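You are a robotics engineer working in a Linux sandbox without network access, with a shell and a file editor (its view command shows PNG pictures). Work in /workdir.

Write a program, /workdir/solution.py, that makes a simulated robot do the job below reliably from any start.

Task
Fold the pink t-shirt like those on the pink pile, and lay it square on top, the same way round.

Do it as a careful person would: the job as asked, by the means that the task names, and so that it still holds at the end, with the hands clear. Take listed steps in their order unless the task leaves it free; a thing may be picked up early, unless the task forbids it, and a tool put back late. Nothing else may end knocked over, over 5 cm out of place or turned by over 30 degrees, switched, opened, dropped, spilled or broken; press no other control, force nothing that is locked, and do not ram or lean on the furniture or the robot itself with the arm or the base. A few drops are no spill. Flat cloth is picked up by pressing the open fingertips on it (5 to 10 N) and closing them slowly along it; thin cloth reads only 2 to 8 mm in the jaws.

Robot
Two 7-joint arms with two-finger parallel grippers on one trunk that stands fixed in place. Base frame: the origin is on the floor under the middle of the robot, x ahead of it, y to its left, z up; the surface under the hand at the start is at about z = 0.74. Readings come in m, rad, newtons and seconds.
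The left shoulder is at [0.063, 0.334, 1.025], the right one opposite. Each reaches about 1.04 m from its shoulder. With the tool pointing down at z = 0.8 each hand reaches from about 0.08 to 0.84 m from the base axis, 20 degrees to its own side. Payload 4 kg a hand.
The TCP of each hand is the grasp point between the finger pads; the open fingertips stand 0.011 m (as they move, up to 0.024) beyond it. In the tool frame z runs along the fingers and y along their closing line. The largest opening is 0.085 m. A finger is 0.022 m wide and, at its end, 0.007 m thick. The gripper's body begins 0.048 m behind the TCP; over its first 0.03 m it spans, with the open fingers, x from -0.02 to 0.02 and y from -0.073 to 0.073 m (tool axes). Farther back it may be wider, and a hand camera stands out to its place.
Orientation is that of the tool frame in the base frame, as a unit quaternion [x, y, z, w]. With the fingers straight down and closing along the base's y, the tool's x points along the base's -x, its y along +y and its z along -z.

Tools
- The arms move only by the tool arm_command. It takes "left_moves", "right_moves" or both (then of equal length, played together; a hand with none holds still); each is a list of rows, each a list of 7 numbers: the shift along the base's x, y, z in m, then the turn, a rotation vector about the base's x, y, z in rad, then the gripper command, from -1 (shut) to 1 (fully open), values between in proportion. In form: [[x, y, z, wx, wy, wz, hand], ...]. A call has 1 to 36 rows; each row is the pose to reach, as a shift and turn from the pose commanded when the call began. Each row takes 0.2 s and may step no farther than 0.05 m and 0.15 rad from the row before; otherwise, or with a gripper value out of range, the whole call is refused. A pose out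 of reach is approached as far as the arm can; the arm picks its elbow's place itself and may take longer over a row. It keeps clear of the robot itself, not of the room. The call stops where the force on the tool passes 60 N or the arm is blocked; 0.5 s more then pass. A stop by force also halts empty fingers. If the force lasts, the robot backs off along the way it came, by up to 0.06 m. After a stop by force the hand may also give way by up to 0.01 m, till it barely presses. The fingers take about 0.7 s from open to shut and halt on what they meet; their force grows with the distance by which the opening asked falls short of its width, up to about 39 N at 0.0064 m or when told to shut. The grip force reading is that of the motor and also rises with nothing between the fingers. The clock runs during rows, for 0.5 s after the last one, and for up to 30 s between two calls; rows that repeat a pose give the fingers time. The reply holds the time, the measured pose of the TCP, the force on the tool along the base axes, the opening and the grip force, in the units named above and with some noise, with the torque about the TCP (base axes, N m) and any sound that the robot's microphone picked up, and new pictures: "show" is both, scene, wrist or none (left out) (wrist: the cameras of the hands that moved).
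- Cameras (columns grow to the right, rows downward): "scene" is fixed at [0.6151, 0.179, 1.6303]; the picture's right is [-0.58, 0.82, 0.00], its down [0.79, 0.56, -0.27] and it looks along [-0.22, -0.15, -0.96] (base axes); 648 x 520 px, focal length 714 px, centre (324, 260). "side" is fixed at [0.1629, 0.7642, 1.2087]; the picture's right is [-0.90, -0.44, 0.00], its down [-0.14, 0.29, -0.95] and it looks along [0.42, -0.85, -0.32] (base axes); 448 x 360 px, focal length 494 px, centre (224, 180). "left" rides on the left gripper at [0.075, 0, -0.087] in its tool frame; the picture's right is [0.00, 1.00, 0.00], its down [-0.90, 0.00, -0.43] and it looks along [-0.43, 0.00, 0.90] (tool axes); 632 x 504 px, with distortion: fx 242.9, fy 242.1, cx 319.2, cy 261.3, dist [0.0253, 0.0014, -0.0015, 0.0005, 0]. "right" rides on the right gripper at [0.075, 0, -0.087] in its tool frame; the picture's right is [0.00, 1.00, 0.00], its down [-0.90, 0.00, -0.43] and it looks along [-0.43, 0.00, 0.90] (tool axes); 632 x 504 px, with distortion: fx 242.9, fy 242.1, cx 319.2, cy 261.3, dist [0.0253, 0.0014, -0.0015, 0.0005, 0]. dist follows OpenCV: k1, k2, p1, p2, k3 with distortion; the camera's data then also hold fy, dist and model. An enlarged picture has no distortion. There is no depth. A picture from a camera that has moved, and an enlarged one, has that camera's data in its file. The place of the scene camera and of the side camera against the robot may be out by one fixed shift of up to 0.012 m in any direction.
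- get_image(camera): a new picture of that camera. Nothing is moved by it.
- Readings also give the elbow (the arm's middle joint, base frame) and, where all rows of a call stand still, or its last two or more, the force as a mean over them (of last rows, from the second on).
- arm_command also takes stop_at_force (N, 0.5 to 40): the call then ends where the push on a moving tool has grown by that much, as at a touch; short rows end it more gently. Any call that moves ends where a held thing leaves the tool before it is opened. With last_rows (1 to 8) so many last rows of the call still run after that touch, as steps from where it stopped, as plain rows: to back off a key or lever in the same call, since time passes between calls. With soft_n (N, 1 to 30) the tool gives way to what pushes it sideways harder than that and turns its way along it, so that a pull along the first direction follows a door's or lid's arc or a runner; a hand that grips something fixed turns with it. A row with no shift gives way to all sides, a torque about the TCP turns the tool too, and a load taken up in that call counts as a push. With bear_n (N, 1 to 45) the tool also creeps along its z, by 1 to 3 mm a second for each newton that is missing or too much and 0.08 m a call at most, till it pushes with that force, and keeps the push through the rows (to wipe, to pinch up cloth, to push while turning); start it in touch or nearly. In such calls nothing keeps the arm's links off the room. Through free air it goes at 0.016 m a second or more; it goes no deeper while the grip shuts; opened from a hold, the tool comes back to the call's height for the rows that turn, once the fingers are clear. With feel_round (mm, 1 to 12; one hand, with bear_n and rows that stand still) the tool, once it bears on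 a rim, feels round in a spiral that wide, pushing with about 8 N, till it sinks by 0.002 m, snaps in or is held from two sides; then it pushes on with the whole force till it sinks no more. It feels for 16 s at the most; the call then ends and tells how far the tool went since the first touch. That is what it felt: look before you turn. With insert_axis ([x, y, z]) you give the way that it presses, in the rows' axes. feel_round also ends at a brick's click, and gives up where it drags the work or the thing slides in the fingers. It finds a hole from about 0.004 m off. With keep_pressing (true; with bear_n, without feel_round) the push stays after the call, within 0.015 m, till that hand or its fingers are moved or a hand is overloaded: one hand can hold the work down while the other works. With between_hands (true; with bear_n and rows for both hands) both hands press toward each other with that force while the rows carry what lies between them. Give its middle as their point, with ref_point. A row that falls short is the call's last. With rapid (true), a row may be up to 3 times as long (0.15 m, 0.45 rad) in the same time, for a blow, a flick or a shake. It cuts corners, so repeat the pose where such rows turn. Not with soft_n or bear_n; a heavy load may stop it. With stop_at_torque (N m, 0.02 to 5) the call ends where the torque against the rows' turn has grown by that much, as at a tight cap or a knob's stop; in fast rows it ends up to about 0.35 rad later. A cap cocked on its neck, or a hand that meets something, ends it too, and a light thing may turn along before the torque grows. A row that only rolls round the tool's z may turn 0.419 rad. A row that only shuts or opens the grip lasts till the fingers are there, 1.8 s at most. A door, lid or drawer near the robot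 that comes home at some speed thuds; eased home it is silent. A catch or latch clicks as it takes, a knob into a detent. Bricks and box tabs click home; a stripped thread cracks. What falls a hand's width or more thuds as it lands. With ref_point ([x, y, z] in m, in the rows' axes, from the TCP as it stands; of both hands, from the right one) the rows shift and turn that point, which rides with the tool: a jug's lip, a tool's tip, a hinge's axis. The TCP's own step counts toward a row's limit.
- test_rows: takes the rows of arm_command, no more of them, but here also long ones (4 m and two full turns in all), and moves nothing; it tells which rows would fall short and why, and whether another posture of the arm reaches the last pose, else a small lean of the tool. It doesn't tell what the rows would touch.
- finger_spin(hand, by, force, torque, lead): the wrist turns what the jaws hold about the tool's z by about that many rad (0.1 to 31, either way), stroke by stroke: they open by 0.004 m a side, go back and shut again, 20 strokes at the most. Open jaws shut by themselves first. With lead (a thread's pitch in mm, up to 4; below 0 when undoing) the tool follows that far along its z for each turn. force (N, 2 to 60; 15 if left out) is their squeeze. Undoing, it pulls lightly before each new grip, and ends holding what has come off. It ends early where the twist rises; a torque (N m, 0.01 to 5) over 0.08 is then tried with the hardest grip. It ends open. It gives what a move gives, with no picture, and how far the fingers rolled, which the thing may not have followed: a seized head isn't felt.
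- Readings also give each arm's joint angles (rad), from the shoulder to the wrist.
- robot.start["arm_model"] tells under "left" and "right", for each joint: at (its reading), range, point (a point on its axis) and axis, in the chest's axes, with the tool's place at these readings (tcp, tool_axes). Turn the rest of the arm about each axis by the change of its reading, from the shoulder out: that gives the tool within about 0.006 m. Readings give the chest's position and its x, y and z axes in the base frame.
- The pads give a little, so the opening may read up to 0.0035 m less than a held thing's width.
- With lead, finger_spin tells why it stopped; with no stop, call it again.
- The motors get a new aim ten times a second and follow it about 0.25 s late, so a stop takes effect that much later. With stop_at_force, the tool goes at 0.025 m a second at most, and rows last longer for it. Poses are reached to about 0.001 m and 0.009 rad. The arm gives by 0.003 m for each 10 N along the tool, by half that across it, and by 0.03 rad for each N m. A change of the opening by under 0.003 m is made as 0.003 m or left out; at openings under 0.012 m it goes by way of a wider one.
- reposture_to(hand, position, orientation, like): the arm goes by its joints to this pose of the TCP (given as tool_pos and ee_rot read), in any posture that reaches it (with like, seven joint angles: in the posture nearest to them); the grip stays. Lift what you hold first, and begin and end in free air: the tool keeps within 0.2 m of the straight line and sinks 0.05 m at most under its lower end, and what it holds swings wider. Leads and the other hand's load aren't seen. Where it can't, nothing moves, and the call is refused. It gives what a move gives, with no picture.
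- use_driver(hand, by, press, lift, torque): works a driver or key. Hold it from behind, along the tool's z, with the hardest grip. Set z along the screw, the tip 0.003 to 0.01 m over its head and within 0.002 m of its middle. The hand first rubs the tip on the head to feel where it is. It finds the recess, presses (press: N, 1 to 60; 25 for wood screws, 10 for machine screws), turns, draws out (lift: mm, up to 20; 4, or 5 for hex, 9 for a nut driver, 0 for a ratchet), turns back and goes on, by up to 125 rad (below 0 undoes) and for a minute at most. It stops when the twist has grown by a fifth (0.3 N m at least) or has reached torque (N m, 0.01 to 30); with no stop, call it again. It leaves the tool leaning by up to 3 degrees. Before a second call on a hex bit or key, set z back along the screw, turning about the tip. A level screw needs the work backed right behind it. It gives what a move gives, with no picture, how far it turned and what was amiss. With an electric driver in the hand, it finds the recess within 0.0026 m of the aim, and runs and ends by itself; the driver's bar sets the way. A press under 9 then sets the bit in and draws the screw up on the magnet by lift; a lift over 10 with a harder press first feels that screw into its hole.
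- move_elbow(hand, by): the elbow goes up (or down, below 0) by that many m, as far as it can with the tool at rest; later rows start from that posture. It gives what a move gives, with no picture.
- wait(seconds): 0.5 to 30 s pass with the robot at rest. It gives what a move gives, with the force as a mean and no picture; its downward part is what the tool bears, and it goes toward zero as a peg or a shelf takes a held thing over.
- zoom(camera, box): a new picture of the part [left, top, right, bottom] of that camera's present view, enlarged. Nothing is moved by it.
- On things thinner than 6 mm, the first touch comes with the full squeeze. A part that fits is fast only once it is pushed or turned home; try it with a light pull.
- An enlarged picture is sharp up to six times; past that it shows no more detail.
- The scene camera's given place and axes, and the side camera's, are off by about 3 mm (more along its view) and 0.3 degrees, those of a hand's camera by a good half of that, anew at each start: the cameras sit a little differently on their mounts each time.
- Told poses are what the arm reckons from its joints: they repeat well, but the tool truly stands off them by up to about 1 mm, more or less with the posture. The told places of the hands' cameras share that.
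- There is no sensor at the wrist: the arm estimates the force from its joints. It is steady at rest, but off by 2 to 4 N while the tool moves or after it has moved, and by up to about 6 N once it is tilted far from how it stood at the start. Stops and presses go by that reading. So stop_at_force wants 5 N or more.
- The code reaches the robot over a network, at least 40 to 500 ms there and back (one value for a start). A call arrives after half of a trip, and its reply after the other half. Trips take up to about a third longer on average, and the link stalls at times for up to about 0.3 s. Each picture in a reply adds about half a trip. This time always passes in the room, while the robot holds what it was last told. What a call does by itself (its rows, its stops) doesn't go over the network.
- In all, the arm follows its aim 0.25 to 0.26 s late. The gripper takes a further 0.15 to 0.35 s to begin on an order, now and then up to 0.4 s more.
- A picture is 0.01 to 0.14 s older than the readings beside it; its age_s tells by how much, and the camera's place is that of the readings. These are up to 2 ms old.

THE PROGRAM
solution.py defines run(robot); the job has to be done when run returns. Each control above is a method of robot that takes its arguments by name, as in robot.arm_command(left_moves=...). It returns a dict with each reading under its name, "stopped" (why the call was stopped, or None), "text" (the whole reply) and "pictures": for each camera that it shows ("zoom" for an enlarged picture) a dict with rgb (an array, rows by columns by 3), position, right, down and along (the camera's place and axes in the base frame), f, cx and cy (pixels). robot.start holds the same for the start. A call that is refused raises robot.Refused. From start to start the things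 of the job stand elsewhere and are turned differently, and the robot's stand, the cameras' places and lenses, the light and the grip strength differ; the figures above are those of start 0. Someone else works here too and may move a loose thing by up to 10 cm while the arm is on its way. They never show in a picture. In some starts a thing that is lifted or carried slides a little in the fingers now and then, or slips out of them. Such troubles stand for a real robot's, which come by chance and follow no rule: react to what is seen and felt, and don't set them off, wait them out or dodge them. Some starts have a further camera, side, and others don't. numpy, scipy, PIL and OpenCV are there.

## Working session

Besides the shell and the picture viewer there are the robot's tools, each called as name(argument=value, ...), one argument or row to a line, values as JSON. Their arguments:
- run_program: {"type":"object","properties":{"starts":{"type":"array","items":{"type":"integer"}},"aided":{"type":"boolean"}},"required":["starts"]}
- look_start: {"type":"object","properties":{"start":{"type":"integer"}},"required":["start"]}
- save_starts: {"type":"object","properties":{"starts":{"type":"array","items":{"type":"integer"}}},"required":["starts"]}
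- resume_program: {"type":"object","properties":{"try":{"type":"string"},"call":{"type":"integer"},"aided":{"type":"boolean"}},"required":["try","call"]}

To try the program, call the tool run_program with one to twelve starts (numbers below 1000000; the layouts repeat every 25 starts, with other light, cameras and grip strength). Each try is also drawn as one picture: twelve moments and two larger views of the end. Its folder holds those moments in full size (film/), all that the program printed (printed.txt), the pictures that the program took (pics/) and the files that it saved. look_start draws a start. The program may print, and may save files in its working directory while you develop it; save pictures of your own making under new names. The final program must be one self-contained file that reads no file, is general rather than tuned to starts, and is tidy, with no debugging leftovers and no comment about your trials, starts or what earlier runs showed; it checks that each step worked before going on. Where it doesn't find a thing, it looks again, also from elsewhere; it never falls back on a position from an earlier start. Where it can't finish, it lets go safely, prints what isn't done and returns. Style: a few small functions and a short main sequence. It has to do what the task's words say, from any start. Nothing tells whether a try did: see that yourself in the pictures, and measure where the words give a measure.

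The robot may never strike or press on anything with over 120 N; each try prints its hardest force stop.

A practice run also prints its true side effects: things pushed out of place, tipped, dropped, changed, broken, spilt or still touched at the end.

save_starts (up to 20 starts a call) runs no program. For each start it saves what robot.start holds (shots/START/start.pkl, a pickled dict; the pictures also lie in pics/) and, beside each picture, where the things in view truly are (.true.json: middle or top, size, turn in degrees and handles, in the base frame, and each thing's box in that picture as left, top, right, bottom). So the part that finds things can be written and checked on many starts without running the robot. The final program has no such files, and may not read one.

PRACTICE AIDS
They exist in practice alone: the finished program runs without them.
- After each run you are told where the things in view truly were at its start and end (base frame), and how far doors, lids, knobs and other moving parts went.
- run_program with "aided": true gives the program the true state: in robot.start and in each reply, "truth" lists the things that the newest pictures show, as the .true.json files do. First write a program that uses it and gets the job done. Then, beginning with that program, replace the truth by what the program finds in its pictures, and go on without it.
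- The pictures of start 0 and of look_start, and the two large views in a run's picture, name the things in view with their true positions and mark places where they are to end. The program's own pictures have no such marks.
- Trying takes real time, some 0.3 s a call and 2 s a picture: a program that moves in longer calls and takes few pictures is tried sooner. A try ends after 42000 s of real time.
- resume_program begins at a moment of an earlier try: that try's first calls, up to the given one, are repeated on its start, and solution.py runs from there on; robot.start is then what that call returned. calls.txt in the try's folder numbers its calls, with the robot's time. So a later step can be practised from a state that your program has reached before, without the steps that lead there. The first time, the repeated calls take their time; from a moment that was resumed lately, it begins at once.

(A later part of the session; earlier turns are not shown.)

```bash
cd /workdir && ls runs | tail -14; ls runs/017_start107 runs/017_start107/film; cat dev/mock.py; cat dev/mkvar.py; cat dev/flaps.py
```

```text
015_start7
015_start9
017_start103
017_start104
017_start106
017_start107
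017_start108
017_start114
017_start116
017_start117
017_start118
017_start119
017_start120
017_start123
runs/017_start107:
calls.txt
film.png
log.txt
printed.txt
solution.py
"""Kinematic stand-in with drawn pictures: catches coding errors, unreachable poses and near collisions."""
import pickle, numpy as np, json, glob, cv2, sys, time
from scipy.spatial.transform import Rotation as Rot
sys.path.insert(0, '/workdir'); import solution as M
PINK = (220, 110, 160)
class Mock:
    class Refused(Exception): pass
    def __init__(s, n):
        s.start = pickle.load(open(f'/workdir/shots/{n}/start.pkl', 'rb'))
        T = [t for f in glob.glob(f'/workdir/shots/{n}/pics/*.true.json') for t in json.load(open(f))['things']]
        p = ([t for t in T if 'yaw' in t] + [dict(centre=[.66, -.53], yaw=-90)])[0]; s.pile = np.array([*p['centre'][:2], np.radians(p['yaw'] + 90)])
        s.st = dict(s.start); pics = [s.start['pictures'][h] for h in M.HANDS]
        c = M.cells_of(M.find_table(pics)); x0, y1 = c[:, 0].min(), c[:, 1].max()
        s.table = M.polygon(np.array([(x0, y1), (x0 + .8, y1), (x0 + .8, y1 - 1.3), (x0, y1 - 1.3)]))
        h = [t for t in T if 'own_corners' in t][0]; c, sl = np.array(h['centre'][:2]), np.array(h['own_corners'][2][:2])
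        s.shirt = (np.linalg.norm(np.moveaxis(np.indices(M.GRID), 0, -1) * M.CELL + M.ORIGIN - c, axis=2) < 0.08) | M.polygon(M.placed(np.array([*sl, M.angle(sl - c)]), [(-.02, 0), (.02, 0), (.02, -.12), (-.02, -.12)]))
        s.print = s.shirt & False
        s.shut = {h: False for h in M.HANDS}; s.stage = 0; s.worst = (1, 1); s.grab = {}; s.npic = 0
    def tip(s, h): return np.array(s.st[h + '_tool_pos']) + M.TIP * Rot.from_quat(s.st[h + '_ee_rot']).apply([0, 0, 1])
    def pose(s, p, R, w):
        z = R.apply([0, 0, 1]); l = M.unit(z[:2]) * np.arccos(np.clip(-z[2], -1, 1))
        yaw = M.angle((Rot.from_rotvec([-l[1], l[0], 0]) * R).apply([1, 0, 0]))
        return np.r_[p + M.TIP * z, yaw, l, w]
    def arm_command(s, **kw):
        s.st = dict(s.st); k = 3 if kw.get('rapid') else 1; track = {}; s.st['stopped'] = None
        n = len(kw.get('left_moves') or kw.get('right_moves')); assert 1 <= n <= 36
        if 'stop_at_force' in kw and len(kw) > 2:
            n = n // 2 + 1; s.st['stopped'] = 'force'
        for h in M.HANDS:
            rows = (kw.get(h + '_moves') or [[0] * 6 + [-1 if s.shut[h] else s.st[h + '_grip_width'] / 0.0425 - 1]] * n)[:n]
            p0, r0 = np.array(s.st[h + '_tool_pos']), Rot.from_quat(s.st[h + '_ee_rot']); prev = np.zeros(7); track[h] = []
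            q = list(s.st[h + '_joint angles']); last = s.pose(p0, r0, 0)
            for r in map(np.array, rows):
                assert np.linalg.norm(r[:3] - prev[:3]) <= 0.05 * k + 1e-9, 'step'
                assert (Rot.from_rotvec(r[3:6]) * Rot.from_rotvec(prev[3:6]).inv()).magnitude() <= 0.15 * k, 'turn'
                prev = r; R = Rot.from_rotvec(r[3:6]) * r0; P = s.pose(p0 + r[:3], R, (r[6] + 1) * 0.0425)
                q[6] -= M.SIDE[h] * M.wrap(P[3] - M.azimuth(h, P) - last[3] + M.azimuth(h, last)); last = P
                if abs(q[6]) > 2.75: print('   !! q7', h, round(q[6], 2))
                track[h].append(M.arm_shape(h, P))
            s.st[h + '_tool_pos'] = list(p0 + r[:3]); s.st[h + '_ee_rot'] = list(R.as_quat()); s.st[h + '_grip_width'] = max(0.004, (r[6] + 1) * 0.0425)
            s.st[h + '_joint angles'] = q; s.st[h + '_elbow'] = track[h][-1][1][0, M.ELBOW, :3]
            if r[6] < -0.99 and not s.shut[h]: s.grab[h] = s.tip(h)[:2]
            track[h + 'open'] = s.shut[h] and r[6] > -0.99; s.shut[h] = r[6] < -0.99
        slack = min(t[0][0] for h in M.HANDS for t in track[h]); gap = min(M.gaps_between(a[1], b[1])[0, 0] for a, b in zip(track['left'], track['right']))
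        if slack < -0.005 or gap < 0.01: print('   !! stage', s.stage, 't', round(s.st['clock'], 1), 'slack', round(slack, 3), 'gap', round(gap, 3), np.round(s.tip('left'), 2), np.round(s.tip('right'), 2))
        if track['leftopen'] or track['rightopen']: s.released([h for h in M.HANDS if track[h + 'open']])
        s.st['clock'] += n * 0.2 + 0.8; s.before = getattr(s, 'now', None); s.now = (s.tip('left') + s.tip('right'))[:2] / 2
        if n > 3 and not s.st['stopped']: s.came = M.unit(s.now - s.before) if s.before is not None else None
        return s.st
    def released(s, hands):
        s.stage += 1; L, R = s.tip('left')[:2], s.tip('right')[:2]; mid = (L + R) / 2
        if s.stage == 1:
            f = np.array([0, 0, 0.0]); a, b = np.array([-0.255, -0.14]), np.array([0.15, -0.46])
            f[2] = M.angle(L - R) - M.angle(M.placed(f, a) - M.placed(f, b)); f[:2] = L - M.placed(f, a)
            s.shirt = M.polygon(M.placed(f, M.OUTLINE[4:-1]))
        elif s.stage == 2:
            s.shirt = M.polygon(M.placed(s.flat, M.OUTLINE + (0, s.pull)))
            s.stage += not s.pull
        elif s.stage == 3:
            s.shirt = M.polygon(M.placed(s.flat, M.OUTLINE))
        elif s.stage >= 7:
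            if len(hands) == 2:
                g = (s.grab['left'] + s.grab['right']) / 2; f0 = np.array([*g, M.angle(s.grab['left'] - s.grab['right'])]); f1 = np.array([*mid, M.angle(L - R)])
                s.shirt = M.polygon(M.placed(f1, M.within(f0, M.contour(s.shirt))))
        elif len(hands) == 2 or s.stage <= 6:
            g = np.mean([s.grab[h] for h in hands], axis=0); c = (g + mid) / 2; way = M.unit(mid - g)
            P = M.cells_of(s.shirt); d = (P - c) @ way; P = P - 2 * np.minimum(d, 0)[:, None] * way
            m = np.zeros(M.GRID, bool); m[tuple(np.round(M.to_cell(P)).astype(int).T)] = True; s.shirt = M.ndimage.binary_closing(m, iterations=2)
    def get_image(s, camera):
        R = Rot.from_quat(s.st[camera + '_ee_rot']); p = dict(s.start['pictures'][camera]); p['dist'] = np.zeros(5)
        p['position'] = np.array(s.st[camera + '_tool_pos']) + R.apply([0.075, 0, -0.087])
        p['right'], p['down'], p['along'] = R.apply([[0, 1, 0], [-0.903, 0, -0.429], [-0.429, 0, 0.903]])
        v, u = np.indices((504, 632)); ray = ((u - p['cx']) / p['f'])[..., None] * p['right'] + ((v - p['cy']) / p['fy'])[..., None] * p['down'] + p['along']
        at = lambda z: (p['position'] + ray * ((z - p['position'][2]) / np.minimum(ray[..., 2], -1e-3))[..., None])[..., :2]
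        rgb = np.full((504, 632, 3), 60, np.uint8); P = at(0.745); L = lambda m, P: M.lookup(m.astype(float), P) > 0.5
        rgb[L(s.table, P)] = (170, 150, 120); shirt = s.shirt
        held = [h for h in M.HANDS if s.shut[h]]
        if s.stage == 0 and held:
            t = s.tip(held[0])[:2]; w = M.TRAIL
            shirt = M.polygon(M.placed(np.array([*t, w]), np.array([(0, 0), (.06, -.3), (0, -.43), (-.06, -.3)])))
        rgb[L(shirt & ~s.print, P)] = PINK; rgb[L(s.print, P)] = 240; Q = M.within(s.pile, at(0.781))
        rgb[(abs(Q) < M.FOLDED / 2).all(axis=2)] = PINK
        rgb[((abs(Q - (0, -0.07)) < (0.06, 0.015)).all(axis=2) | (abs(Q - (0, -0.02)) < (0.02, 0.02)).all(axis=2))] = 240
        s.npic += 1
        return {**s.st, 'pictures': {camera: {**p, 'rgb': rgb}}}
_push = M.Job.push_pile
def push(job, by):
    _push(job, by); job.arms.robot.r.pile[:2] = job.pile[:2]; print('   pushed', by)
M.Job.push_pile = push
M.REPEAT = 1
_plan = M.Job.plan_flat
def plan(job, *a):
    r = _plan(job, *a); job.arms.robot.r.flat = r[0]; job.arms.robot.r.pull = M.PULL; return r
M.Job.plan_flat = plan
if __name__ == '__main__':
    for n in sys.argv[1:]:
        t = time.time(); m = Mock(int(n)); print('== start', n); M.run(m); print('   pile err', np.round(m.pile[:2] - m.tip('right')[:2], 2), 'clock', round(m.st['clock']), 'stage', m.stage, 'pics', m.npic, 'cpu', round(time.time() - t))
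import pickle,glob,re
ids={tuple(pickle.load(open(f,'rb'))['left_tool_pos'][:2]):int(f.split('/')[-2]) for f in glob.glob('/workdir/shots/*/start.pkl')}
s=open('/workdir/dev/p_var.py').read(); open('/workdir/dev/p_var.py','w').write(re.sub(r'IDS = .*','IDS = '+repr(ids),s)); print(len(ids),len(glob.glob('/workdir/shots/*/start.pkl')))
"""python3 dev/flaps.py RUN : true hem corners and sleeve tips in the shirt's frame after each step"""
from lays import *
run=sys.argv[1]; starts=[int(s) for s in sys.argv[2].split(',')] if len(sys.argv)>2 and sys.argv[2] else None
T=r'truth (\[\[.*?\]\]) (\[.*?\]) ([\d.]+) ([\d.]+) (\[\[.*\]\])'
for s,d in dirs(run,starts):
    L=open(d+'/log.txt').read(); print(s)
    for m in re.finditer(r'^(frame|packet|check) (\[[^]]*\])(.*)',L,re.M):
        t=re.findall(T,L[:m.start()])[-1]; own=np.array(eval(t[0])); neck=np.array(eval(t[1]))
        f=np.array(eval(m.group(2))) if m.group(1)!='check' else np.array(eval(re.findall(r'^pile (\[[^]]*\])',L[:m.start()],re.M)[-1]))
        sg=1 if m.group(1)=='frame' else -1
        if m.group(1)=='packet': f=f+(0,0,np.pi); sg=1
        if m.group(1)=='frame': f=np.array([*placed(f,(0,-.12)),f[2]])
        q=lambda c:'(%4d %4d %3d)'%(*np.round(within(f,c[:2])*(sg,1)*1000),round((c[2]-.74)*1000))
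        print('   %-6s'%m.group(1),'hem',q(own[0]),q(own[1]),'sleeves',q(own[2]),q(own[3]),'neck',q(neck),m.group(3)[:60] if m.group(1)=='packet' else '')ls: cannot access 'runs/017_start107/film': No such file or directory
```

View /workdir/runs/017_start107/film.png

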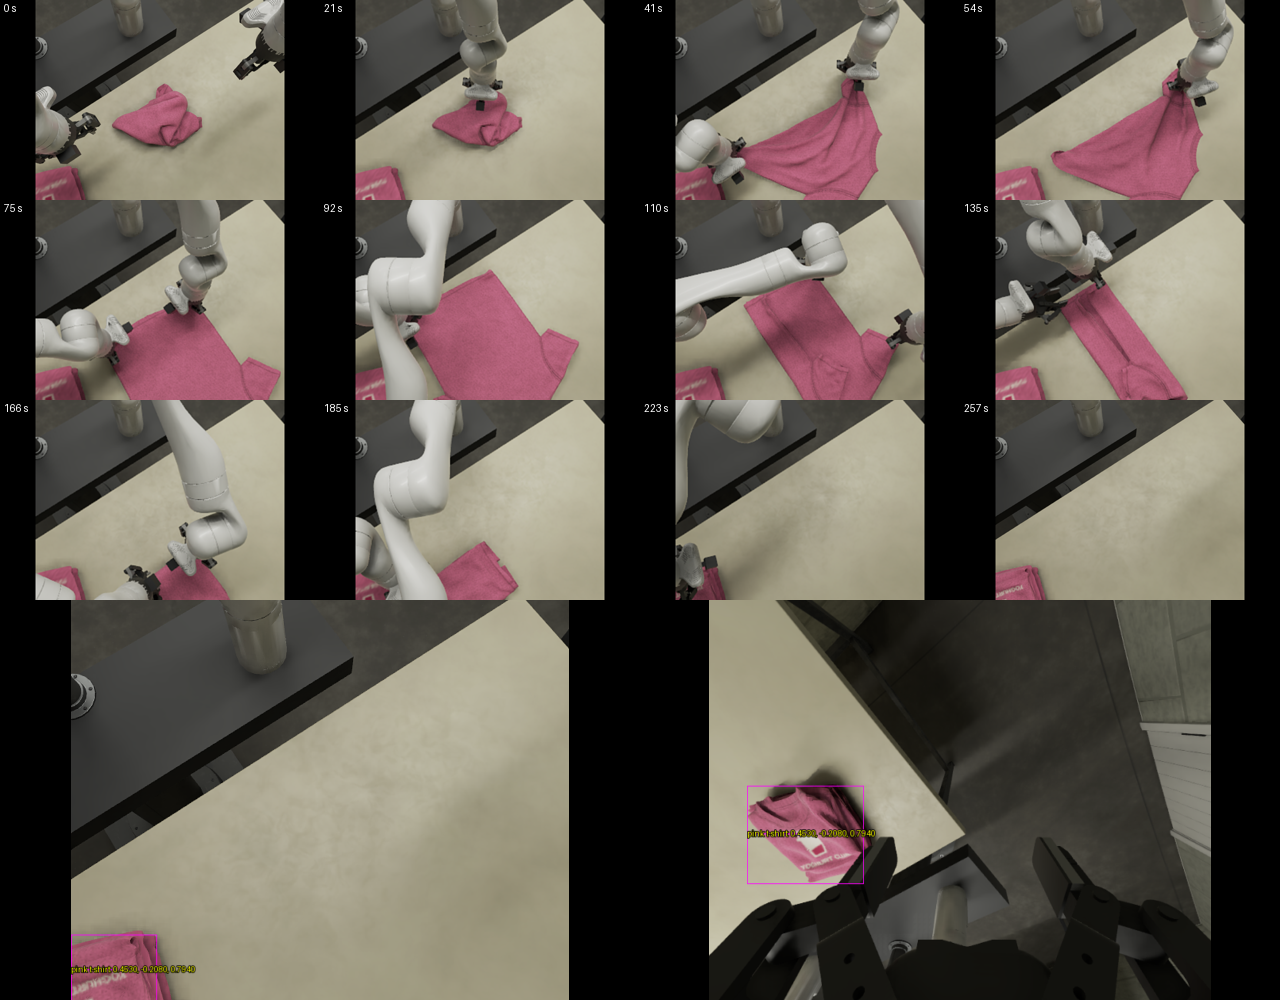

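```bash
cd /workdir && for s in 103 104 106 107 108 114 116 117 118 119 120 123; do echo "== $s"; grep -E "^(variant|packet|swing|push|returned|stack|grip|costs|check|tuck|setback|pile)" runs/017_start$s/log.txt | cut -c1-210; done
```

```text
== 103
variant 103 {'shoulder': {1: 0.09, -1: 0.086}, 'hem': {1: 0.083, -1: 0.077}, 'crease': 0.014, 'apart': 0.07, 'end': 0.024, 'hang': 0.5, 'lay': 0.4, 'toe': 0.2, 'pat': 0.035, 'depth': 0.092}
pile [0.441, -0.475, 0.0, 0.77] table [0.18, -0.794] [0.978, 0.496]
packet [0.658, 0.01, -3.02] [0.189, 0.251] 0.878
swing -1.3 0.06 [6.1, 5.6, 5.8, 2.8, 2.9, 3.2, 2.7, 2.6, 2.8, 5.4, 4.8, 4.6, 6.7, 6.5, 5.2, 7.8, 8.2, 7.0]
packet [0.5, 0.054, 2.003] [0.187, 0.247] 0.887
pile [0.441, -0.474, 0.0, 0.77]
stack -2.003
grip 0.006 0.004 [0.435, 0.548, 0.25] [0.429, -0.003, -0.003]
costs [0.08, 1.2, 0.03, 0.02, 0.01, 0.0] last [-1.784, 0.382, -0.829] [-1.521, 0.492, 0.213]
costs [0.0, 0.0, 0.0, 0.0] last [-1.694, 0.347, -0.616] [-1.573, 0.399, 0.004]
check [-0.106, -0.113] [0.108, 0.131] [-0.004, -0.013] 0.046 0.004 [0.106, 0.086] 0.01
tuck [0.106, 0.086]
check [-0.106, -0.113] [0.106, 0.131] [-0.004, -0.013] 0.046 0.004 [-0.106, 0.075] 0.01
tuck [-0.106, 0.075]
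check [-0.102, -0.115] [0.108, 0.131] [-0.003, -0.014] 0.046 0.004 [0.107, 0.084] 0.008
== 104
variant 104 {'shoulder': {1: 0.09, -1: 0.086}, 'hem': {1: 0.083, -1: 0.077}, 'crease': 0.014, 'apart': 0.08, 'end': 0.024, 'hang': 0.5, 'lay': 0.4, 'toe': 0, 'pat': 0.035, 'depth': 0.092}
pile [0.619, -0.764, 0.165, 0.77] table [0.334, -1.1] [1.124, 0.152]
packet [0.756, -0.177, -3.142] [0.196, 0.246] 0.894
pile [0.619, -0.763, 0.168, 0.77]
push 0.28
pile [0.565, -0.487, 0.219, 0.77]
swing -1.9 0.06 [3.4, 2.3, 2.5, 2.4, 2.4, 3.2, 3.4, 3.8, 5.1, 13.9, 11.1, 13.5, 19.2, 13.6, 13.9, 25.3, 15.9, 14.8]
packet [0.594, -0.058, 1.242] [0.196, 0.241] 0.89
pile [0.565, -0.486, 0.211, 0.77]
stack -1.031
grip 0.006 0.007 [-0.33, 0.473, -0.163] [-0.328, 0.099, -0.029]
costs [0.04, 0.04, 0.01, 0.02, 0.13, 0.4] last [-1.695, 0.987, -0.503] [-1.415, 1.004, 0.09]
costs [0.24, 0.08, 0.0, 0.0] last [-1.464, 0.464, -0.425] [-1.379, 0.417, -0.019]
check [-0.109, -0.12] [0.108, 0.132] [0.001, -0.018] 0.048 0.004 [-0.107, 0.073] 0.008
push -0.282
returned [-0.004, 0.022]
push -0.022
returned [-0.006, 0.01]
== 106
variant 106 {'shoulder': {1: 0.09, -1: 0.086}, 'hem': {1: 0.083, -1: 0.077}, 'crease': 0.014, 'apart': 0.07, 'end': 0.024, 'hang': 0.5, 'lay': 0.4, 'toe': -0.2, 'pat': 0.0, 'depth': 0.092}
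pile [0.534, -0.399, -0.278, 0.778] table [0.234, -0.644] [1.028, 0.648]
packet [0.626, 0.012, 3.115] [0.191, 0.244] 0.891
swing -1.3 0.12 [6.7, 7.0, 6.3, 6.0, 6.6, 8.0, 3.8, 3.9, 3.0, 4.1, 3.7, 3.7, 5.3, 4.9, 5.4, 8.7, 8.3, 6.1]
packet [0.412, 0.081, 1.813] [0.191, 0.238] 0.904
pile [0.534, -0.399, -0.284, 0.778]
setback a hand did not get where it was sent
packet [0.649, -0.003, -3.142] [0.192, 0.244] 0.91
swing -1.3 0.06 [6.8, 7.4, 5.8, 6.1, 5.2, 5.5, 3.8, 3.5, 4.5, 4.3, 4.1, 4.2, 6.5, 5.7, 5.9, 8.7, 8.1, 6.6]
packet [0.494, 0.061, 1.869] [0.193, 0.241] 0.908
pile [0.534, -0.399, -0.278, 0.778]
stack -2.148
grip 0.004 0.006 [0.301, 0.576, 0.184] [0.299, 0.006, -0.001]
costs [0.4, 0.8, 0.81, 0.82, 0.81, 0.96] last [-2.095, 0.63, -0.778] [-1.803, 0.889, -0.142]
costs [0.84, 0.4, 0.0, 0.0] last [-1.973, 0.171, -0.694] [-1.85, 0.38, -0.115]
check [-0.13, -0.112] [0.12, 0.137] [0.014, 0.007] 0.051 0.003 [-0.128, 0.082] 0.018
tuck [-0.128, 0.082]
check [-0.123, -0.116] [0.125, 0.136] [0.017, 0.005] 0.051 0.003 [-0.121, 0.071] 0.016
tuck [-0.121, 0.071]
check [-0.12, -0.115] [0.127, 0.136] [0.018, 0.005] 0.051 0.003 [-0.118, 0.073] 0.014
== 107
variant 107 {'shoulder': {1: 0.09, -1: 0.086}, 'hem': {1: 0.083, -1: 0.077}, 'crease': 0.014, 'apart': 0.08, 'end': 0.024, 'hang': 0.5, 'lay': 0.4, 'toe': 0.2, 'pat': 0.0, 'depth': 0.092}
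pile [0.454, -0.208, -0.291, 0.77] table [0.232, -0.496] [1.028, 0.796]
pile [0.454, -0.208, -0.298, 0.77]
pile [0.455, -0.209, -0.291, 0.77]
pile [0.454, -0.208, -0.298, 0.77]
packet [0.66, 0.17, -3.108] [0.186, 0.245] 0.94
swing 1.6 0 [5.8, 5.9, 5.9, 5.3, 6.7, 7.2, 5.3, 6.7, 8.0, 3.4, 3.0, 3.4, 2.3, 2.9, 2.4, 3.8, 3.8, 4.2]
packet [0.564, 0.079, -1.531] [0.184, 0.247] 0.946
pile [0.454, -0.208, -0.297, 0.77]
stack 1.234
grip 0.006 0.007 [0.036, -0.004, -0.008] [0.037, 0.398, 0.015]
costs [0.04, 0.44, 0.11, 0.22, 0.49, 0.0] last [1.219, 0.417, -0.35] [1.428, 0.6, 0.467]
costs [0.0, 0.0, 0.12, 0.16] last [1.27, 0.006, -0.006] [1.271, 0.117, 0.381]
check [-0.102, -0.116] [0.101, 0.132] [0.001, -0.022] 0.046 0.004 [0.099, 0.084] 0.005
== 108
variant 108 {'shoulder': {1: 0.09, -1: 0.086}, 'hem': {1: 0.083, -1: 0.077}, 'crease': 0.014, 'apart': 0.07, 'end': 0.024, 'hang': 0.5, 'lay': 0.4, 'toe': 0, 'pat': 0.035, 'depth': 0.092}
pile [0.635, -0.353, -0.142, 0.772] table [0.382, -0.692] [1.128, 0.596]
packet [0.801, 0.044, -3.112] [0.195, 0.237] 0.929
swing -1.3 0.12 [6.3, 5.4, 5.3, 5.1, 4.9, 5.1, 5.6, 4.8, 3.3, 6.7, 4.5, 3.9, 7.1, 5.2, 4.2, 8.4, 7.7, 7.2]
packet [0.587, 0.091, 1.902] [0.189, 0.247] 0.906
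pile [0.635, -0.353, -0.145, 0.772]
stack -2.047
grip 0.002 0.005 [0.33, 0.758, 0.266] [0.333, 0.285, 0.107]
costs [0.04, 0.36, 0.01, 0.02, 0.01, 0.2] last [-2.174, 0.611, -1.021] [-1.881, 0.91, -0.498]
costs [0.08, 0.0, 0.0, 0.0] last [-1.889, 0.191, -0.858] [-1.776, 0.346, -0.367]
check [-0.111, -0.111] [0.123, 0.141] [0.015, 0.016] 0.05 0.003 [0.121, 0.071] 0.015
tuck [0.121, 0.071]
check [-0.111, -0.11] [0.118, 0.141] [0.014, 0.016] 0.049 0.003 [-0.109, 0.083] 0.013
tuck [-0.109, 0.083]
check [-0.106, -0.109] [0.118, 0.143] [0.013, 0.016] 0.049 0.003 [0.117, 0.064] 0.013
== 114
variant 114 {'shoulder': {1: 0.09, -1: 0.086}, 'hem': {1: 0.083, -1: 0.077}, 'crease': 0.014, 'apart': 0.08, 'end': 0.024, 'hang': 0.5, 'lay': 0.4, 'toe': -0.2, 'pat': 0.035, 'depth': 0.092}
pile [0.579, -0.215, -0.322, 0.772] table [0.282, -0.592] [1.074, 0.698]
packet [0.703, 0.16, 3.082] [0.201, 0.243] 0.921
swing 1.6 0.06 [8.9, 6.5, 7.9, 6.2, 6.6, 7.4, 6.1, 7.2, 8.7, 4.4, 4.5, 4.7, 4.2, 3.4, 3.7, 5.5, 4.3, 3.4]
packet [0.542, 0.082, -1.63] [0.191, 0.244] 0.923
pile [0.579, -0.215, -0.322, 0.772]
stack 1.308
grip 0.005 0.005 [-0.06, -0.096, 0.001] [-0.067, 0.307, -0.016]
costs [0.4, 1.01, 0.89, 0.88, 0.85, 0.88] last [1.213, 0.633, -0.321] [1.354, 0.745, 0.102]
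costs [0.8, 0.4, 0.0, 0.0] last [1.228, 0.352, -0.221] [1.304, 0.465, 0.177]
check [-0.11, -0.117] [0.104, 0.131] [-0.003, -0.004] 0.047 0.003 [-0.109, 0.077] 0.009
tuck [-0.109, 0.077]
check [-0.107, -0.117] [0.105, 0.129] [-0.002, -0.004] 0.047 0.003 [0.103, 0.07] 0.008
tuck [0.103, 0.07]
check [-0.107, -0.117] [0.103, 0.131] [-0.002, -0.003] 0.047 0.003 [-0.105, 0.069] 0.006
== 116
variant 116 {'shoulder': {1: 0.09, -1: 0.086}, 'hem': {1: 0.083, -1: 0.077}, 'crease': 0.014, 'apart': 0.07, 'end': 0.024, 'hang': 0.5, 'lay': 0.4, 'toe': 0.2, 'pat': 0.0, 'depth': 0.082}
pile [0.537, -0.355, 0.349, 0.775] table [0.234, -0.642] [1.03, 0.648]
packet [0.632, 0.097, -3.106] [0.195, 0.239] 0.922
swing 1.6 0.06 [6.4, 5.8, 5.6, 7.4, 6.5, 9.3, 5.3, 6.5, 4.8, 4.3, 4.0, 3.6, 3.5, 3.4, 3.6, 5.2, 4.4, 4.0]
pile [0.538, -0.355, 0.336, 0.775]
packet [0.482, 0.013, -1.59] [0.188, 0.247] 0.909
pile [0.537, -0.355, 0.338, 0.775]
stack 1.928
grip 0.006 0.006 [-3.156, -0.1, -0.005] [-0.029, 0.914, -0.019]
costs [0.0, 0.32, 0.43, 0.02, 0.01, 0.36] last [-1.373, 0.941, -0.034] [2.424, 0.144, 1.229]
costs [0.28, 0.0, 0.2, 0.2] last [-1.268, 0.447, -0.061] [2.098, -0.043, 0.973]
check [-0.116, -0.115] [0.113, 0.132] [-0.014, 0.001] 0.049 0.004 [0.112, 0.077] 0.014
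tuck [0.112, 0.077]
check [-0.117, -0.115] [0.1, 0.134] [-0.015, 0.001] 0.048 0.004 [-0.115, 0.081] 0.011
tuck [-0.115, 0.081]
check [-0.111, -0.115] [0.101, 0.134] [-0.013, 0.0] 0.048 0.004 [-0.109, 0.066] 0.006
== 117
variant 117 {'shoulder': {1: 0.09, -1: 0.086}, 'hem': {1: 0.083, -1: 0.077}, 'crease': 0.014, 'apart': 0.08, 'end': 0.024, 'hang': 0.5, 'lay': 0.4, 'toe': 0, 'pat': 0.0, 'depth': 0.082}
pile [0.504, -0.289, 0.391, 0.775] table [0.228, -0.598] [1.024, 0.7]
packet [0.657, 0.174, -3.102] [0.188, 0.254] 0.911
swing 1.6 0.12 [6.2, 6.5, 8.9, 5.9, 8.5, 6.2, 6.4, 9.2, 7.6, 4.7, 3.9, 3.2, 2.7, 2.6, 2.2, 2.5, 2.2, 3.0]
pile [0.504, -0.289, 0.386, 0.775]
packet [0.445, 0.08, -1.571] [0.184, 0.254] 0.908
pile [0.504, -0.288, 0.381, 0.775]
stack 1.951
grip 0.005 0.006 [-2.987, 0.006, 0.0] [-0.007, 0.806, -0.003]
costs [0.15, 0.15, 0.34, 0.62, 0.16, 0.24] last [-1.065, 0.592, 0.129] [2.207, 0.114, 0.957]
costs [0.2, 0.15, 0.15, 0.15] last [-1.035, 0.369, 0.154] [2.117, -0.018, 0.88]
check [-0.109, -0.115] [0.115, 0.127] [0.001, -0.014] 0.047 0.003 [-0.107, 0.082] 0.012
tuck [-0.107, 0.082]
check [-0.1, -0.116] [0.118, 0.126] [0.003, -0.015] 0.046 0.003 [0.116, 0.072] 0.011
tuck [0.116, 0.072]
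check [-0.1, -0.115] [0.108, 0.126] [0.004, -0.015] 0.045 0.003 [-0.098, 0.059] 0.006
== 118
variant 118 {'shoulder': {1: 0.09, -1: 0.086}, 'hem': {1: 0.083, -1: 0.077}, 'crease': 0.014, 'apart': 0.07, 'end': 0.024, 'hang': 0.5, 'lay': 0.4, 'toe': -0.2, 'pat': 0.035, 'depth': 0.082}
pile [0.653, -0.596, -0.322, 0.772] table [0.334, -0.844] [1.126, 0.446]
packet [0.762, -0.007, -3.042] [0.186, 0.24] 0.907
pile [0.653, -0.596, -0.322, 0.772]
push 0.3
pile [0.739, -0.312, -0.245, 0.772]
swing 1.3 0 [13.3, 12.7, 13.5, 13.5, 11.3, 10.6, 11.6, 10.4, 10.1, 9.0, 11.5, 12.1, 9.4, 9.6, 13.5, 10.3, 9.9, 10.2]
packet [0.682, -0.074, -1.733] [0.185, 0.234] 0.852
pile [0.741, -0.323, -0.211, 0.772]
stack 1.522
grip 0.007 0.006 [-0.615, 0.412, -0.292] [-0.167, 0.894, -0.145]
costs [0.44, 0.88, 0.95, 0.98, 1.05, 2.28] last [0.745, 1.226, -0.744] [1.848, 1.114, 0.652]
costs [1.52, 0.84, 0.36, 0.24] last [1.175, 1.229, 0.328] [1.874, 0.878, 0.862]
check [-0.133, -0.111] [0.102, 0.131] [-0.008, -0.008] 0.046 0.003 [-0.131, 0.064] 0.02
tuck [-0.131, 0.064]
check [-0.115, -0.116] [0.115, 0.126] [0.004, -0.013] 0.046 0.003 [-0.113, 0.069] 0.016
tuck [-0.113, 0.069]
check [-0.109, -0.118] [0.119, 0.125] [0.006, -0.013] 0.046 0.003 [-0.107, 0.067] 0.013
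push -0.285
returned [0.035, 0.013]
push -0.016
returned [0.035, 0.01]
== 119
variant 119 {'shoulder': {1: 0.09, -1: 0.086}, 'hem': {1: 0.083, -1: 0.077}, 'crease': 0.014, 'apart': 0.08, 'end': 0.024, 'hang': 0.5, 'lay': 0.4, 'toe': 0.2, 'pat': 0.035, 'depth': 0.082}
pile [0.523, -0.155, 0.142, 0.772] table [0.284, -0.544] [1.078, 0.75]
packet [0.698, 0.26, -3.109] [0.19, 0.24] 0.883
swing 1.6 0.06 [20.9, 13.8, 8.4, 14.3, 7.3, 8.1, 9.3, 5.9, 7.7, 4.8, 4.5, 5.5, 3.2, 2.3, 2.9, 3.3, 2.8, 2.4]
packet [0.537, 0.163, -1.523] [0.183, 0.238] 0.908
pile [0.523, -0.154, 0.133, 0.772]
stack 1.656
grip 0.006 0.007 [-0.096, 0.004, -0.01] [0.033, 0.415, 0.019]
costs [0.0, 0.6, 0.03, 0.02, 0.01, 0.0] last [1.51, 0.526, -0.137] [1.85, 0.346, 0.691]
costs [0.0, 0.0, 0.0, 0.0] last [1.56, 0.406, 0.057] [1.774, 0.317, 0.472]
check [-0.101, -0.126] [0.098, 0.12] [0.001, -0.015] 0.045 0.003 [-0.098, 0.061] 0.005
== 120
variant 120 {'shoulder': {1: 0.09, -1: 0.086}, 'hem': {1: 0.083, -1: 0.077}, 'crease': 0.014, 'apart': 0.07, 'end': 0.024, 'hang': 0.5, 'lay': 0.4, 'toe': 0, 'pat': 0.0, 'depth': 0.082}
pile [0.59, -0.229, 0.328, 0.775] table [0.282, -0.494] [1.076, 0.796]
packet [0.695, 0.196, -3.088] [0.19, 0.238] 0.895
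swing 1.6 0.12 [9.8, 7.6, 7.9, 8.0, 8.1, 11.3, 6.5, 7.9, 11.0, 4.7, 4.5, 4.1, 3.7, 3.0, 2.7, 4.3, 2.7, 3.1]
packet [0.482, 0.101, -1.571] [0.182, 0.244] 0.907
pile [0.59, -0.228, 0.322, 0.775]
stack 1.893
grip 0.005 0.004 [-2.993, -0.091, -0.015] [0.007, 0.898, 0.005]
costs [0.2, 0.28, 0.27, 0.22, 0.21, 0.28] last [-1.17, 0.735, 0.026] [2.247, 0.159, 1.059]
costs [0.2, 0.2, 0.2, 0.2] last [-1.119, 0.422, 0.042] [2.119, -0.084, 1.043]
check [-0.103, -0.114] [0.116, 0.138] [-0.003, 0.002] 0.048 0.003 [0.114, 0.087] 0.016
tuck [0.114, 0.087]
check [-0.103, -0.114] [0.107, 0.138] [-0.004, 0.002] 0.047 0.003 [0.105, 0.065] 0.009
tuck [0.105, 0.065]
check [-0.103, -0.114] [0.106, 0.137] [-0.004, 0.002] 0.047 0.003 [0.103, 0.076] 0.008
== 123
variant 123 {'shoulder': {1: 0.09, -1: 0.086}, 'hem': {1: 0.083, -1: 0.077}, 'crease': 0.014, 'apart': 0.08, 'end': 0.024, 'hang': 0.5, 'lay': 0.4, 'toe': -0.2, 'pat': 0.0, 'depth': 0.082}
pile [0.581, -0.285, -0.083, 0.775] table [0.384, -0.648] [1.13, 0.65]
packet [0.802, 0.098, 3.053] [0.193, 0.243] 0.903
swing 1.6 0.12 [15.8, 7.6, 6.5, 9.6, 5.9, 6.6, 5.8, 5.7, 6.4, 4.4, 4.0, 4.4, 5.4, 3.8, 3.6, 7.6, 6.4, 4.6]
packet [0.581, 0.025, -1.601] [0.193, 0.239] 0.903
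pile [0.581, -0.285, -0.087, 0.775]
stack 1.514
grip 0.002 0.006 [-0.03, 0.1, -0.012] [-0.035, 0.505, -0.017]
costs [0.4, 0.8, 0.83, 0.9, 0.89, 0.92] last [1.443, 0.793, -0.181] [1.609, 0.801, 0.271]
costs [0.88, 0.4, 0.0, 0.0] last [1.505, 0.414, 0.067] [1.584, 0.41, 0.485]
check [-0.117, -0.111] [0.13, 0.141] [0.035, 0.008] 0.05 0.004 [-0.115, 0.072] 0.02
tuck [-0.115, 0.072]
check [-0.11, -0.111] [0.132, 0.141] [0.036, 0.008] 0.05 0.004 [0.13, 0.088] 0.016
tuck [0.13, 0.088]
check [-0.123, -0.112] [0.11, 0.136] [0.027, 0.005] 0.049 0.004 [-0.121, 0.072] 0.018
```

```bash
cd /workdir/dev && python3 flaps.py 017 2>&1 | cut -c1-170; tail -20 ../runs/017_start107/printed.txt
```

```text
103
   frame  hem (  31 -344  41) (-154 -330   1) sleeves (-259    7   5) ( -57  -13  30) neck (  -2  100   2) 
   frame  hem (  34 -328  41) ( -21 -335  26) sleeves (  67   -4  30) ( -16   -9  12) neck (   1  106   2) 
   packet hem (  32  129   2) ( -46   90   7) sleeves (  71   -3  17) ( -16  -19  11) neck (   0   92   2)  [0.189, 0.251] 0.878
   packet hem (  28  126   2) ( -48   94   7) sleeves (  69   -5  16) ( -19  -15  12) neck (   0   96   2)  [0.187, 0.247] 0.887
   check  hem (  60  129  46) (-110   85  49) sleeves (  46   47  52) ( -37   23  52) neck (   6  120  45) 
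   check  hem (  62  128  46) (-107   85  49) sleeves (  47   47  52) ( -36   23  52) neck (   8  120  44) 
   check  hem (  59  127  44) (-110   84  49) sleeves (  44   46  52) ( -38   22  52) neck (   5  119  43) 
104
   frame  hem (  28 -366  14) (-149 -348   2) sleeves (-262  -10   6) ( -48    4  30) neck (  -9  103   2) 
   frame  hem (  24 -355  15) ( -17 -343  17) sleeves (  42   -8  35) ( -13   14  17) neck (  -7  113   2) 
   packet hem (  14  127   2) ( -36  119   2) sleeves (  47    5  24) ( -14   -1  15) neck (  -9   90   2)  [0.196, 0.246] 0.894
   packet hem (  17  122   2) ( -40  115   1) sleeves (  45   -1  25) ( -17   -4  15) neck ( -12   88   2)  [0.196, 0.241] 0.89
   check  hem (  35  129  40) ( -52  124  47) sleeves (  45   46  51) ( -23   32  56) neck ( -17  114  48) 
106
   frame  hem (  31 -361  20) (-128 -316   2) sleeves (-259    3  15) ( -57   -2  25) neck (   2  105   2) 
   frame  hem (  30 -359  22) ( -53 -310  29) sleeves (  50  -15  32) ( -20    3  10) neck (   2  109   2) 
   packet hem (  19  126   4) ( -51  103   6) sleeves (  49    6  20) ( -21    0   9) neck (   0  104   2)  [0.191, 0.244] 0.891
   packet hem (  16  120   6) ( -58   98   7) sleeves (  44    0  19) ( -25   -1   9) neck (  -3  104   2)  [0.191, 0.238] 0.904
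   frame  hem (  18 -358  15) (-147 -343   9) sleeves (-243    1  18) ( -69   12  21) neck (  -2  105   2) 
   frame  hem (  21 -354  15) ( -12 -345  12) sleeves (  69    6  29) ( -25   10  20) neck (  -1  110   2) 
   packet hem (  25  124   2) (  -5  112   2) sleeves (  64   22  19) ( -30    3  15) neck (  -3  101   2)  [0.192, 0.244] 0.91
   packet hem (  26  122   2) ( -12  111   2) sleeves (  61   17  20) ( -36    3  16) neck (  -5  102   2)  [0.193, 0.241] 0.908
   check  hem ( 129  113   2) ( -73  108  45) sleeves (  36   49  49) (  29  119  39) neck ( -27  125  31) 
   check  hem ( 113  123   2) ( -81  105  45) sleeves (  30   51  49) (  19  119  40) neck ( -35  123  31) 
   check  hem ( 111  124   2) ( -81  105  45) sleeves (  30   51  49) (  19  119  40) neck ( -35  123  31) 
107
   frame  hem (  25 -365  13) (-158 -353   8) sleeves (-257   16   9) ( -69   -7  20) neck (   2  105   2) 
   frame  hem (  23 -367  13) (  -5 -354  25) sleeves (  71   13  31) ( -38   -3  19) neck (   1  109   2) 
   packet hem (  19  125   4) ( -18  125   2) sleeves (  74    7  13) ( -42  -21  17) neck (  -1   84   2)  [0.186, 0.245] 0.94
   packet hem (  23  124   2) (  -9  123   1) sleeves (  72    6  16) ( -43  -18  17) neck (  -1   85   2)  [0.184, 0.247] 0.946
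   check  hem (  47  125  46) ( -42  128  48) sleeves (  59   44  50) ( -56   21  54) neck (   1  114  50) 
108
   frame  hem (  33 -363  15) (-162 -356  10) sleeves (-262    7  11) ( -12  -17  33) neck (  -4  110   2) 
   frame  hem (  28 -358  14) ( -18 -348  12) sleeves (  57   -9  30) (  10   -9  25) neck (   0  113   2) 
   packet hem (  21  121   2) ( -15  112   4) sleeves (  50    6  22) (   7   -2  18) neck (  -4  113   2)  [0.195, 0.237] 0.929
   packet hem (  23  110   4) ( -15  104   4) sleeves (  46   -4  22) (   2   -8  19) neck (  -7  109   2)  [0.189, 0.247] 0.906
   check  hem (  94  124  39) ( -85  108  41) sleeves (  35   53  50) (   8   66  56) neck ( -27  131  24) 
   check  hem (  95  124  39) ( -82  108  42) sleeves (  35   53  50) (   8   66  56) neck ( -26  132  22) 
   check  hem (  88  127  43) ( -82  108  42) sleeves (  35   53  50) (   8   66  56) neck ( -26  132  22) 
114
   frame  hem (  41 -359  13) (-158 -354   3) sleeves (-266    0   7) ( -62   19  18) neck ( -16  100   2) 
   frame  hem (  24 -351  13) (  -3 -338  26) sleeves (  70    5  33) ( -33   30  19) neck (  -6  112   2) 
   packet hem (  15  120   5) ( -17  116   2) sleeves (  71   14  15) ( -36   21  16) neck ( -13  102   2)  [0.201, 0.243] 0.921
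   packet hem (  16  116   5) ( -18  114   2) sleeves (  69   11  17) ( -38   22  16) neck ( -15  104   2)  [0.191, 0.244] 0.923
   check  hem (  46  108  47) ( -73  120  43) sleeves (  62   46  54) ( -39   63  55) neck (  -2  123  38) 
   check  hem (  45  108  47) ( -74  121  43) sleeves (  62   46  54) ( -39   63  55) neck (  -3  123  38) 
   check  hem (  45  108  47) ( -72  120  46) sleeves (  62   46  54) ( -39   63  54) neck (  -2  123  38) 
116
   frame  hem (  29 -368  17) (-140 -338   2) sleeves (-263    2   9) ( -52   -2  31) neck (  -3  102   2) 
   frame  hem (  23 -361  17) ( -33 -328  16) sleeves (  69   -9  33) ( -15    0  21) neck (   4  112   2) 
   packet hem (  16  116   3) ( -44  105   9) sleeves (  73   17  18) ( -18    2  19) neck (  -3  109   2)  [0.195, 0.239] 0.922
   packet hem (  16  110   4) ( -52   92   7) sleeves (  69    9  18) ( -22   -1  19) neck (  -6  108   2)  [0.188, 0.247] 0.909
   check  hem (  63  105  46) (-112   94  50) sleeves (  62   57  55) ( -34   38  51) neck (  12  122  29) 
   check  hem (  63  105  46) ( -95   95  65) sleeves (  62   57  55) ( -33   37  51) neck (  12  122  29) 
   check  hem (  61  106  45) ( -95   95  65) sleeves (  61   56  54) ( -34   37  51) neck (  11  123  28) 
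117
   frame  hem (  47 -363  29) (-146 -351  14) sleeves (-259   12   3) ( -65    4  22) neck (   0  106   2) 
   frame  hem (  34 -368  16) ( -48 -338  25) sleeves (  65   10  28) ( -36   11  21) neck (   2  109   2) 
   packet hem (  28  131   2) ( -38  105   2) sleeves (  71   -3  17) ( -41   -7  18) neck (  -1   86   2)  [0.188, 0.254] 0.911
   packet hem (  31  125   2) ( -33  103   2) sleeves (  72   -6  17) ( -41   -8  18) neck (   2   85   2)  [0.184, 0.254] 0.908
   check  hem (  71  125  50) ( -89  127  40) sleeves (  45   50  54) ( -33   62  52) neck (  -7  114  48) 
   check  hem (  59  125  48) ( -92  126  40) sleeves (  39   50  55) ( -36   61  52) neck ( -11  114  48) 
   check  hem (  59  125  48) ( -84  126  54) sleeves (  39   50  55) ( -36   61  51) neck ( -11  114  48) 
118
   frame  hem (  22 -368  15) (-137 -342  10) sleeves (-263    6   5) ( -53   -5  33) neck (  -2  105   2) 
   frame  hem (  30 -357  27) ( -21 -344  17) sleeves (  71  -15  36) (  -7   -1  19) neck (   0  110   2) 
   packet hem (   2  121   2) ( -46   98   8) sleeves (  69    0  21) ( -11  -10  16) neck (  -6   97   2)  [0.186, 0.24] 0.907
   packet hem (   6  113   2) ( -44   96   9) sleeves (  69  -10  21) ( -13  -13  16) neck (  -5   94   2)  [0.185, 0.234] 0.852
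   check  hem (  57  110  52) ( -41  111  51) sleeves (  83   -3  50) (  -8   13  55) neck (  32  104  51) 
   check  hem (  40  109  53) ( -57  104  51) sleeves (  72   -3  50) ( -21    9  55) neck (  15  102  51) 
   check  hem (  36  109  53) ( -62  103  51) sleeves (  69   -3  50) ( -24    8  54) neck (  10  101  50) 
119
   frame  hem (  33 -364  19) (-159 -357   4) sleeves (-258    9  14) ( -45   -7  35) neck (   2  105   2) 
   frame  hem (  26 -354  16) (   1 -340  22) sleeves (  59   13  31) (  -4  -10  19) neck (   4  108   2) 
   packet hem (  26  120   2) ( -34   42   9) sleeves (  61   24  18) (  -9  -14  16) neck (   0  100   2)  [0.19, 0.24] 0.883
   packet hem (  23  116   2) ( -34   42   9) sleeves (  62   24  18) (  -8  -12  16) neck (  -3  102   2)  [0.183, 0.238] 0.908
   check  hem (  34   90  59) ( -23   84  51) sleeves (  56   40  57) ( -10   18  55) neck (  -3  111  43) 
120
   frame  hem (  44 -368  11) (-157 -354  10) sleeves (-255   20   4) ( -68    4  23) neck (  -2  105   2) 
   frame  hem (  32 -359  11) (  -1 -342  18) sleeves (  44   14  36) ( -27   10  10) neck (   2  110   2) 
   packet hem (  19  122   4) ( -29  105   4) sleeves (  45   29  21) ( -32    7   9) neck (  -6  107   2)  [0.19, 0.238] 0.895
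   packet hem (  20  119   5) ( -30  104   4) sleeves (  48   28  21) ( -28    8   9) neck (  -7  109   2)  [0.182, 0.244] 0.907
   check  hem (  58  113  43) ( -89  108  45) sleeves (  37   71  50) ( -55   47  62) neck (  -6  126  34) 
   check  hem (  58  113  43) ( -78  109  45) sleeves (  37   71  50) ( -54   47  63) neck (  -5  126  31) 
   check  hem (  58  113  43) ( -78  109  45) sleeves (  37   71  50) ( -54   47  63) neck (  -5  126  31) 
123
   frame  hem (  23 -361  19) (-161 -346   3) sleeves (-263   11   4) ( -63    3  26) neck (  -5  104   2) 
   frame  hem (  24 -354  18) (  -4 -347  13) sleeves (  65   17  28) ( -24    9  22) neck (  -3  112   2) 
   packet hem (  22  123   2) ( -12  115   2) sleeves (  68   15  16) ( -28    3  19) neck (  -6   98   2)  [0.193, 0.243] 0.903
   packet hem (  24  121   2) (  -9  114   2) sleeves (  64   12  17) ( -33    6  18) neck (  -4  100   2)  [0.193, 0.239] 0.903
   check  hem ( 117  105  32) ( -96  103  39) sleeves (  20   59  46) ( -16  117  37) neck ( -63  123  24) 
   check  hem ( 110  109  51) ( -99  102  39) sleeves (  18   61  46) ( -18  117  37) neck ( -66  122  23) 
   check  hem ( 125   97  51) ( -72  102  50) sleeves (  31   54  46) (  -2  113  38) neck ( -51  120  28) 
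The t-shirt lies folded on the pile.
```

```bash
cd /workdir && grep -n -B14 "^setback" runs/017_start106/log.txt | grep -v truth | cut -c1-420
```

```text
155-left_grip_width: 0.0401
156-left_grasp_force: 0.0
157-left_joint angles: [-0.723, 0.36, -0.066, 1.229, 0.024, 1.552, 0.061]
158-left_elbow: [0.167, 0.431, 1.4189]
159-right_tool_pos: [0.4197, -0.6199, 1.1046]
160-right_ee_rot: [0.955, -0.296, 0.001, -0.001]
161-right_force: [1.6, -0.7, 1.5]
162-right_torque: [0.27, 0.26, -0.04]
163-right_grip_width: 0.0403
164-right_grasp_force: 0.0
165-right_joint angles: [-0.703, 0.358, -0.033, 1.229, 0.009, 1.552, 0.072]
166-right_elbow: [0.16
167-#100 reposture_to {'hand': 'right', 'position': [0.42, -0.62, 1.1045], 'orientation': [0.955336489125606, -0.29552020666133955, 0.0, 0.0], 'like': [-0.68, 0.4, 0.0, 1.25, 0.0, 1.5, 0.0]}
168-#101 t=222.2 real=1531 rows=9 rapid | l:[0.3447, 0.3103, 0.9312] F[1.0, 3.3, -0.5] w0.0401 e[-0.01, 0.25, 1.43] q [-0.9, -0.2, -1.2, 2.5, 0.3, 0.3, -1.0] | r:[0.447, 0.0193, 0.9022] F[0.3, -0.9, 0.4] w0.0403 e[0.29, -0.21, 1.36] q [0.5, 0.7, -0.4, 1.4, 0.3, 1.1, -0.9]  NOTE left hand out of reach, approached as far as the arm can: row 7 (row 7: joint 4 at its end (1 is at the shoulder); short by 0.054 m and 0.087
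169:setback a hand did not get where it was sent
```

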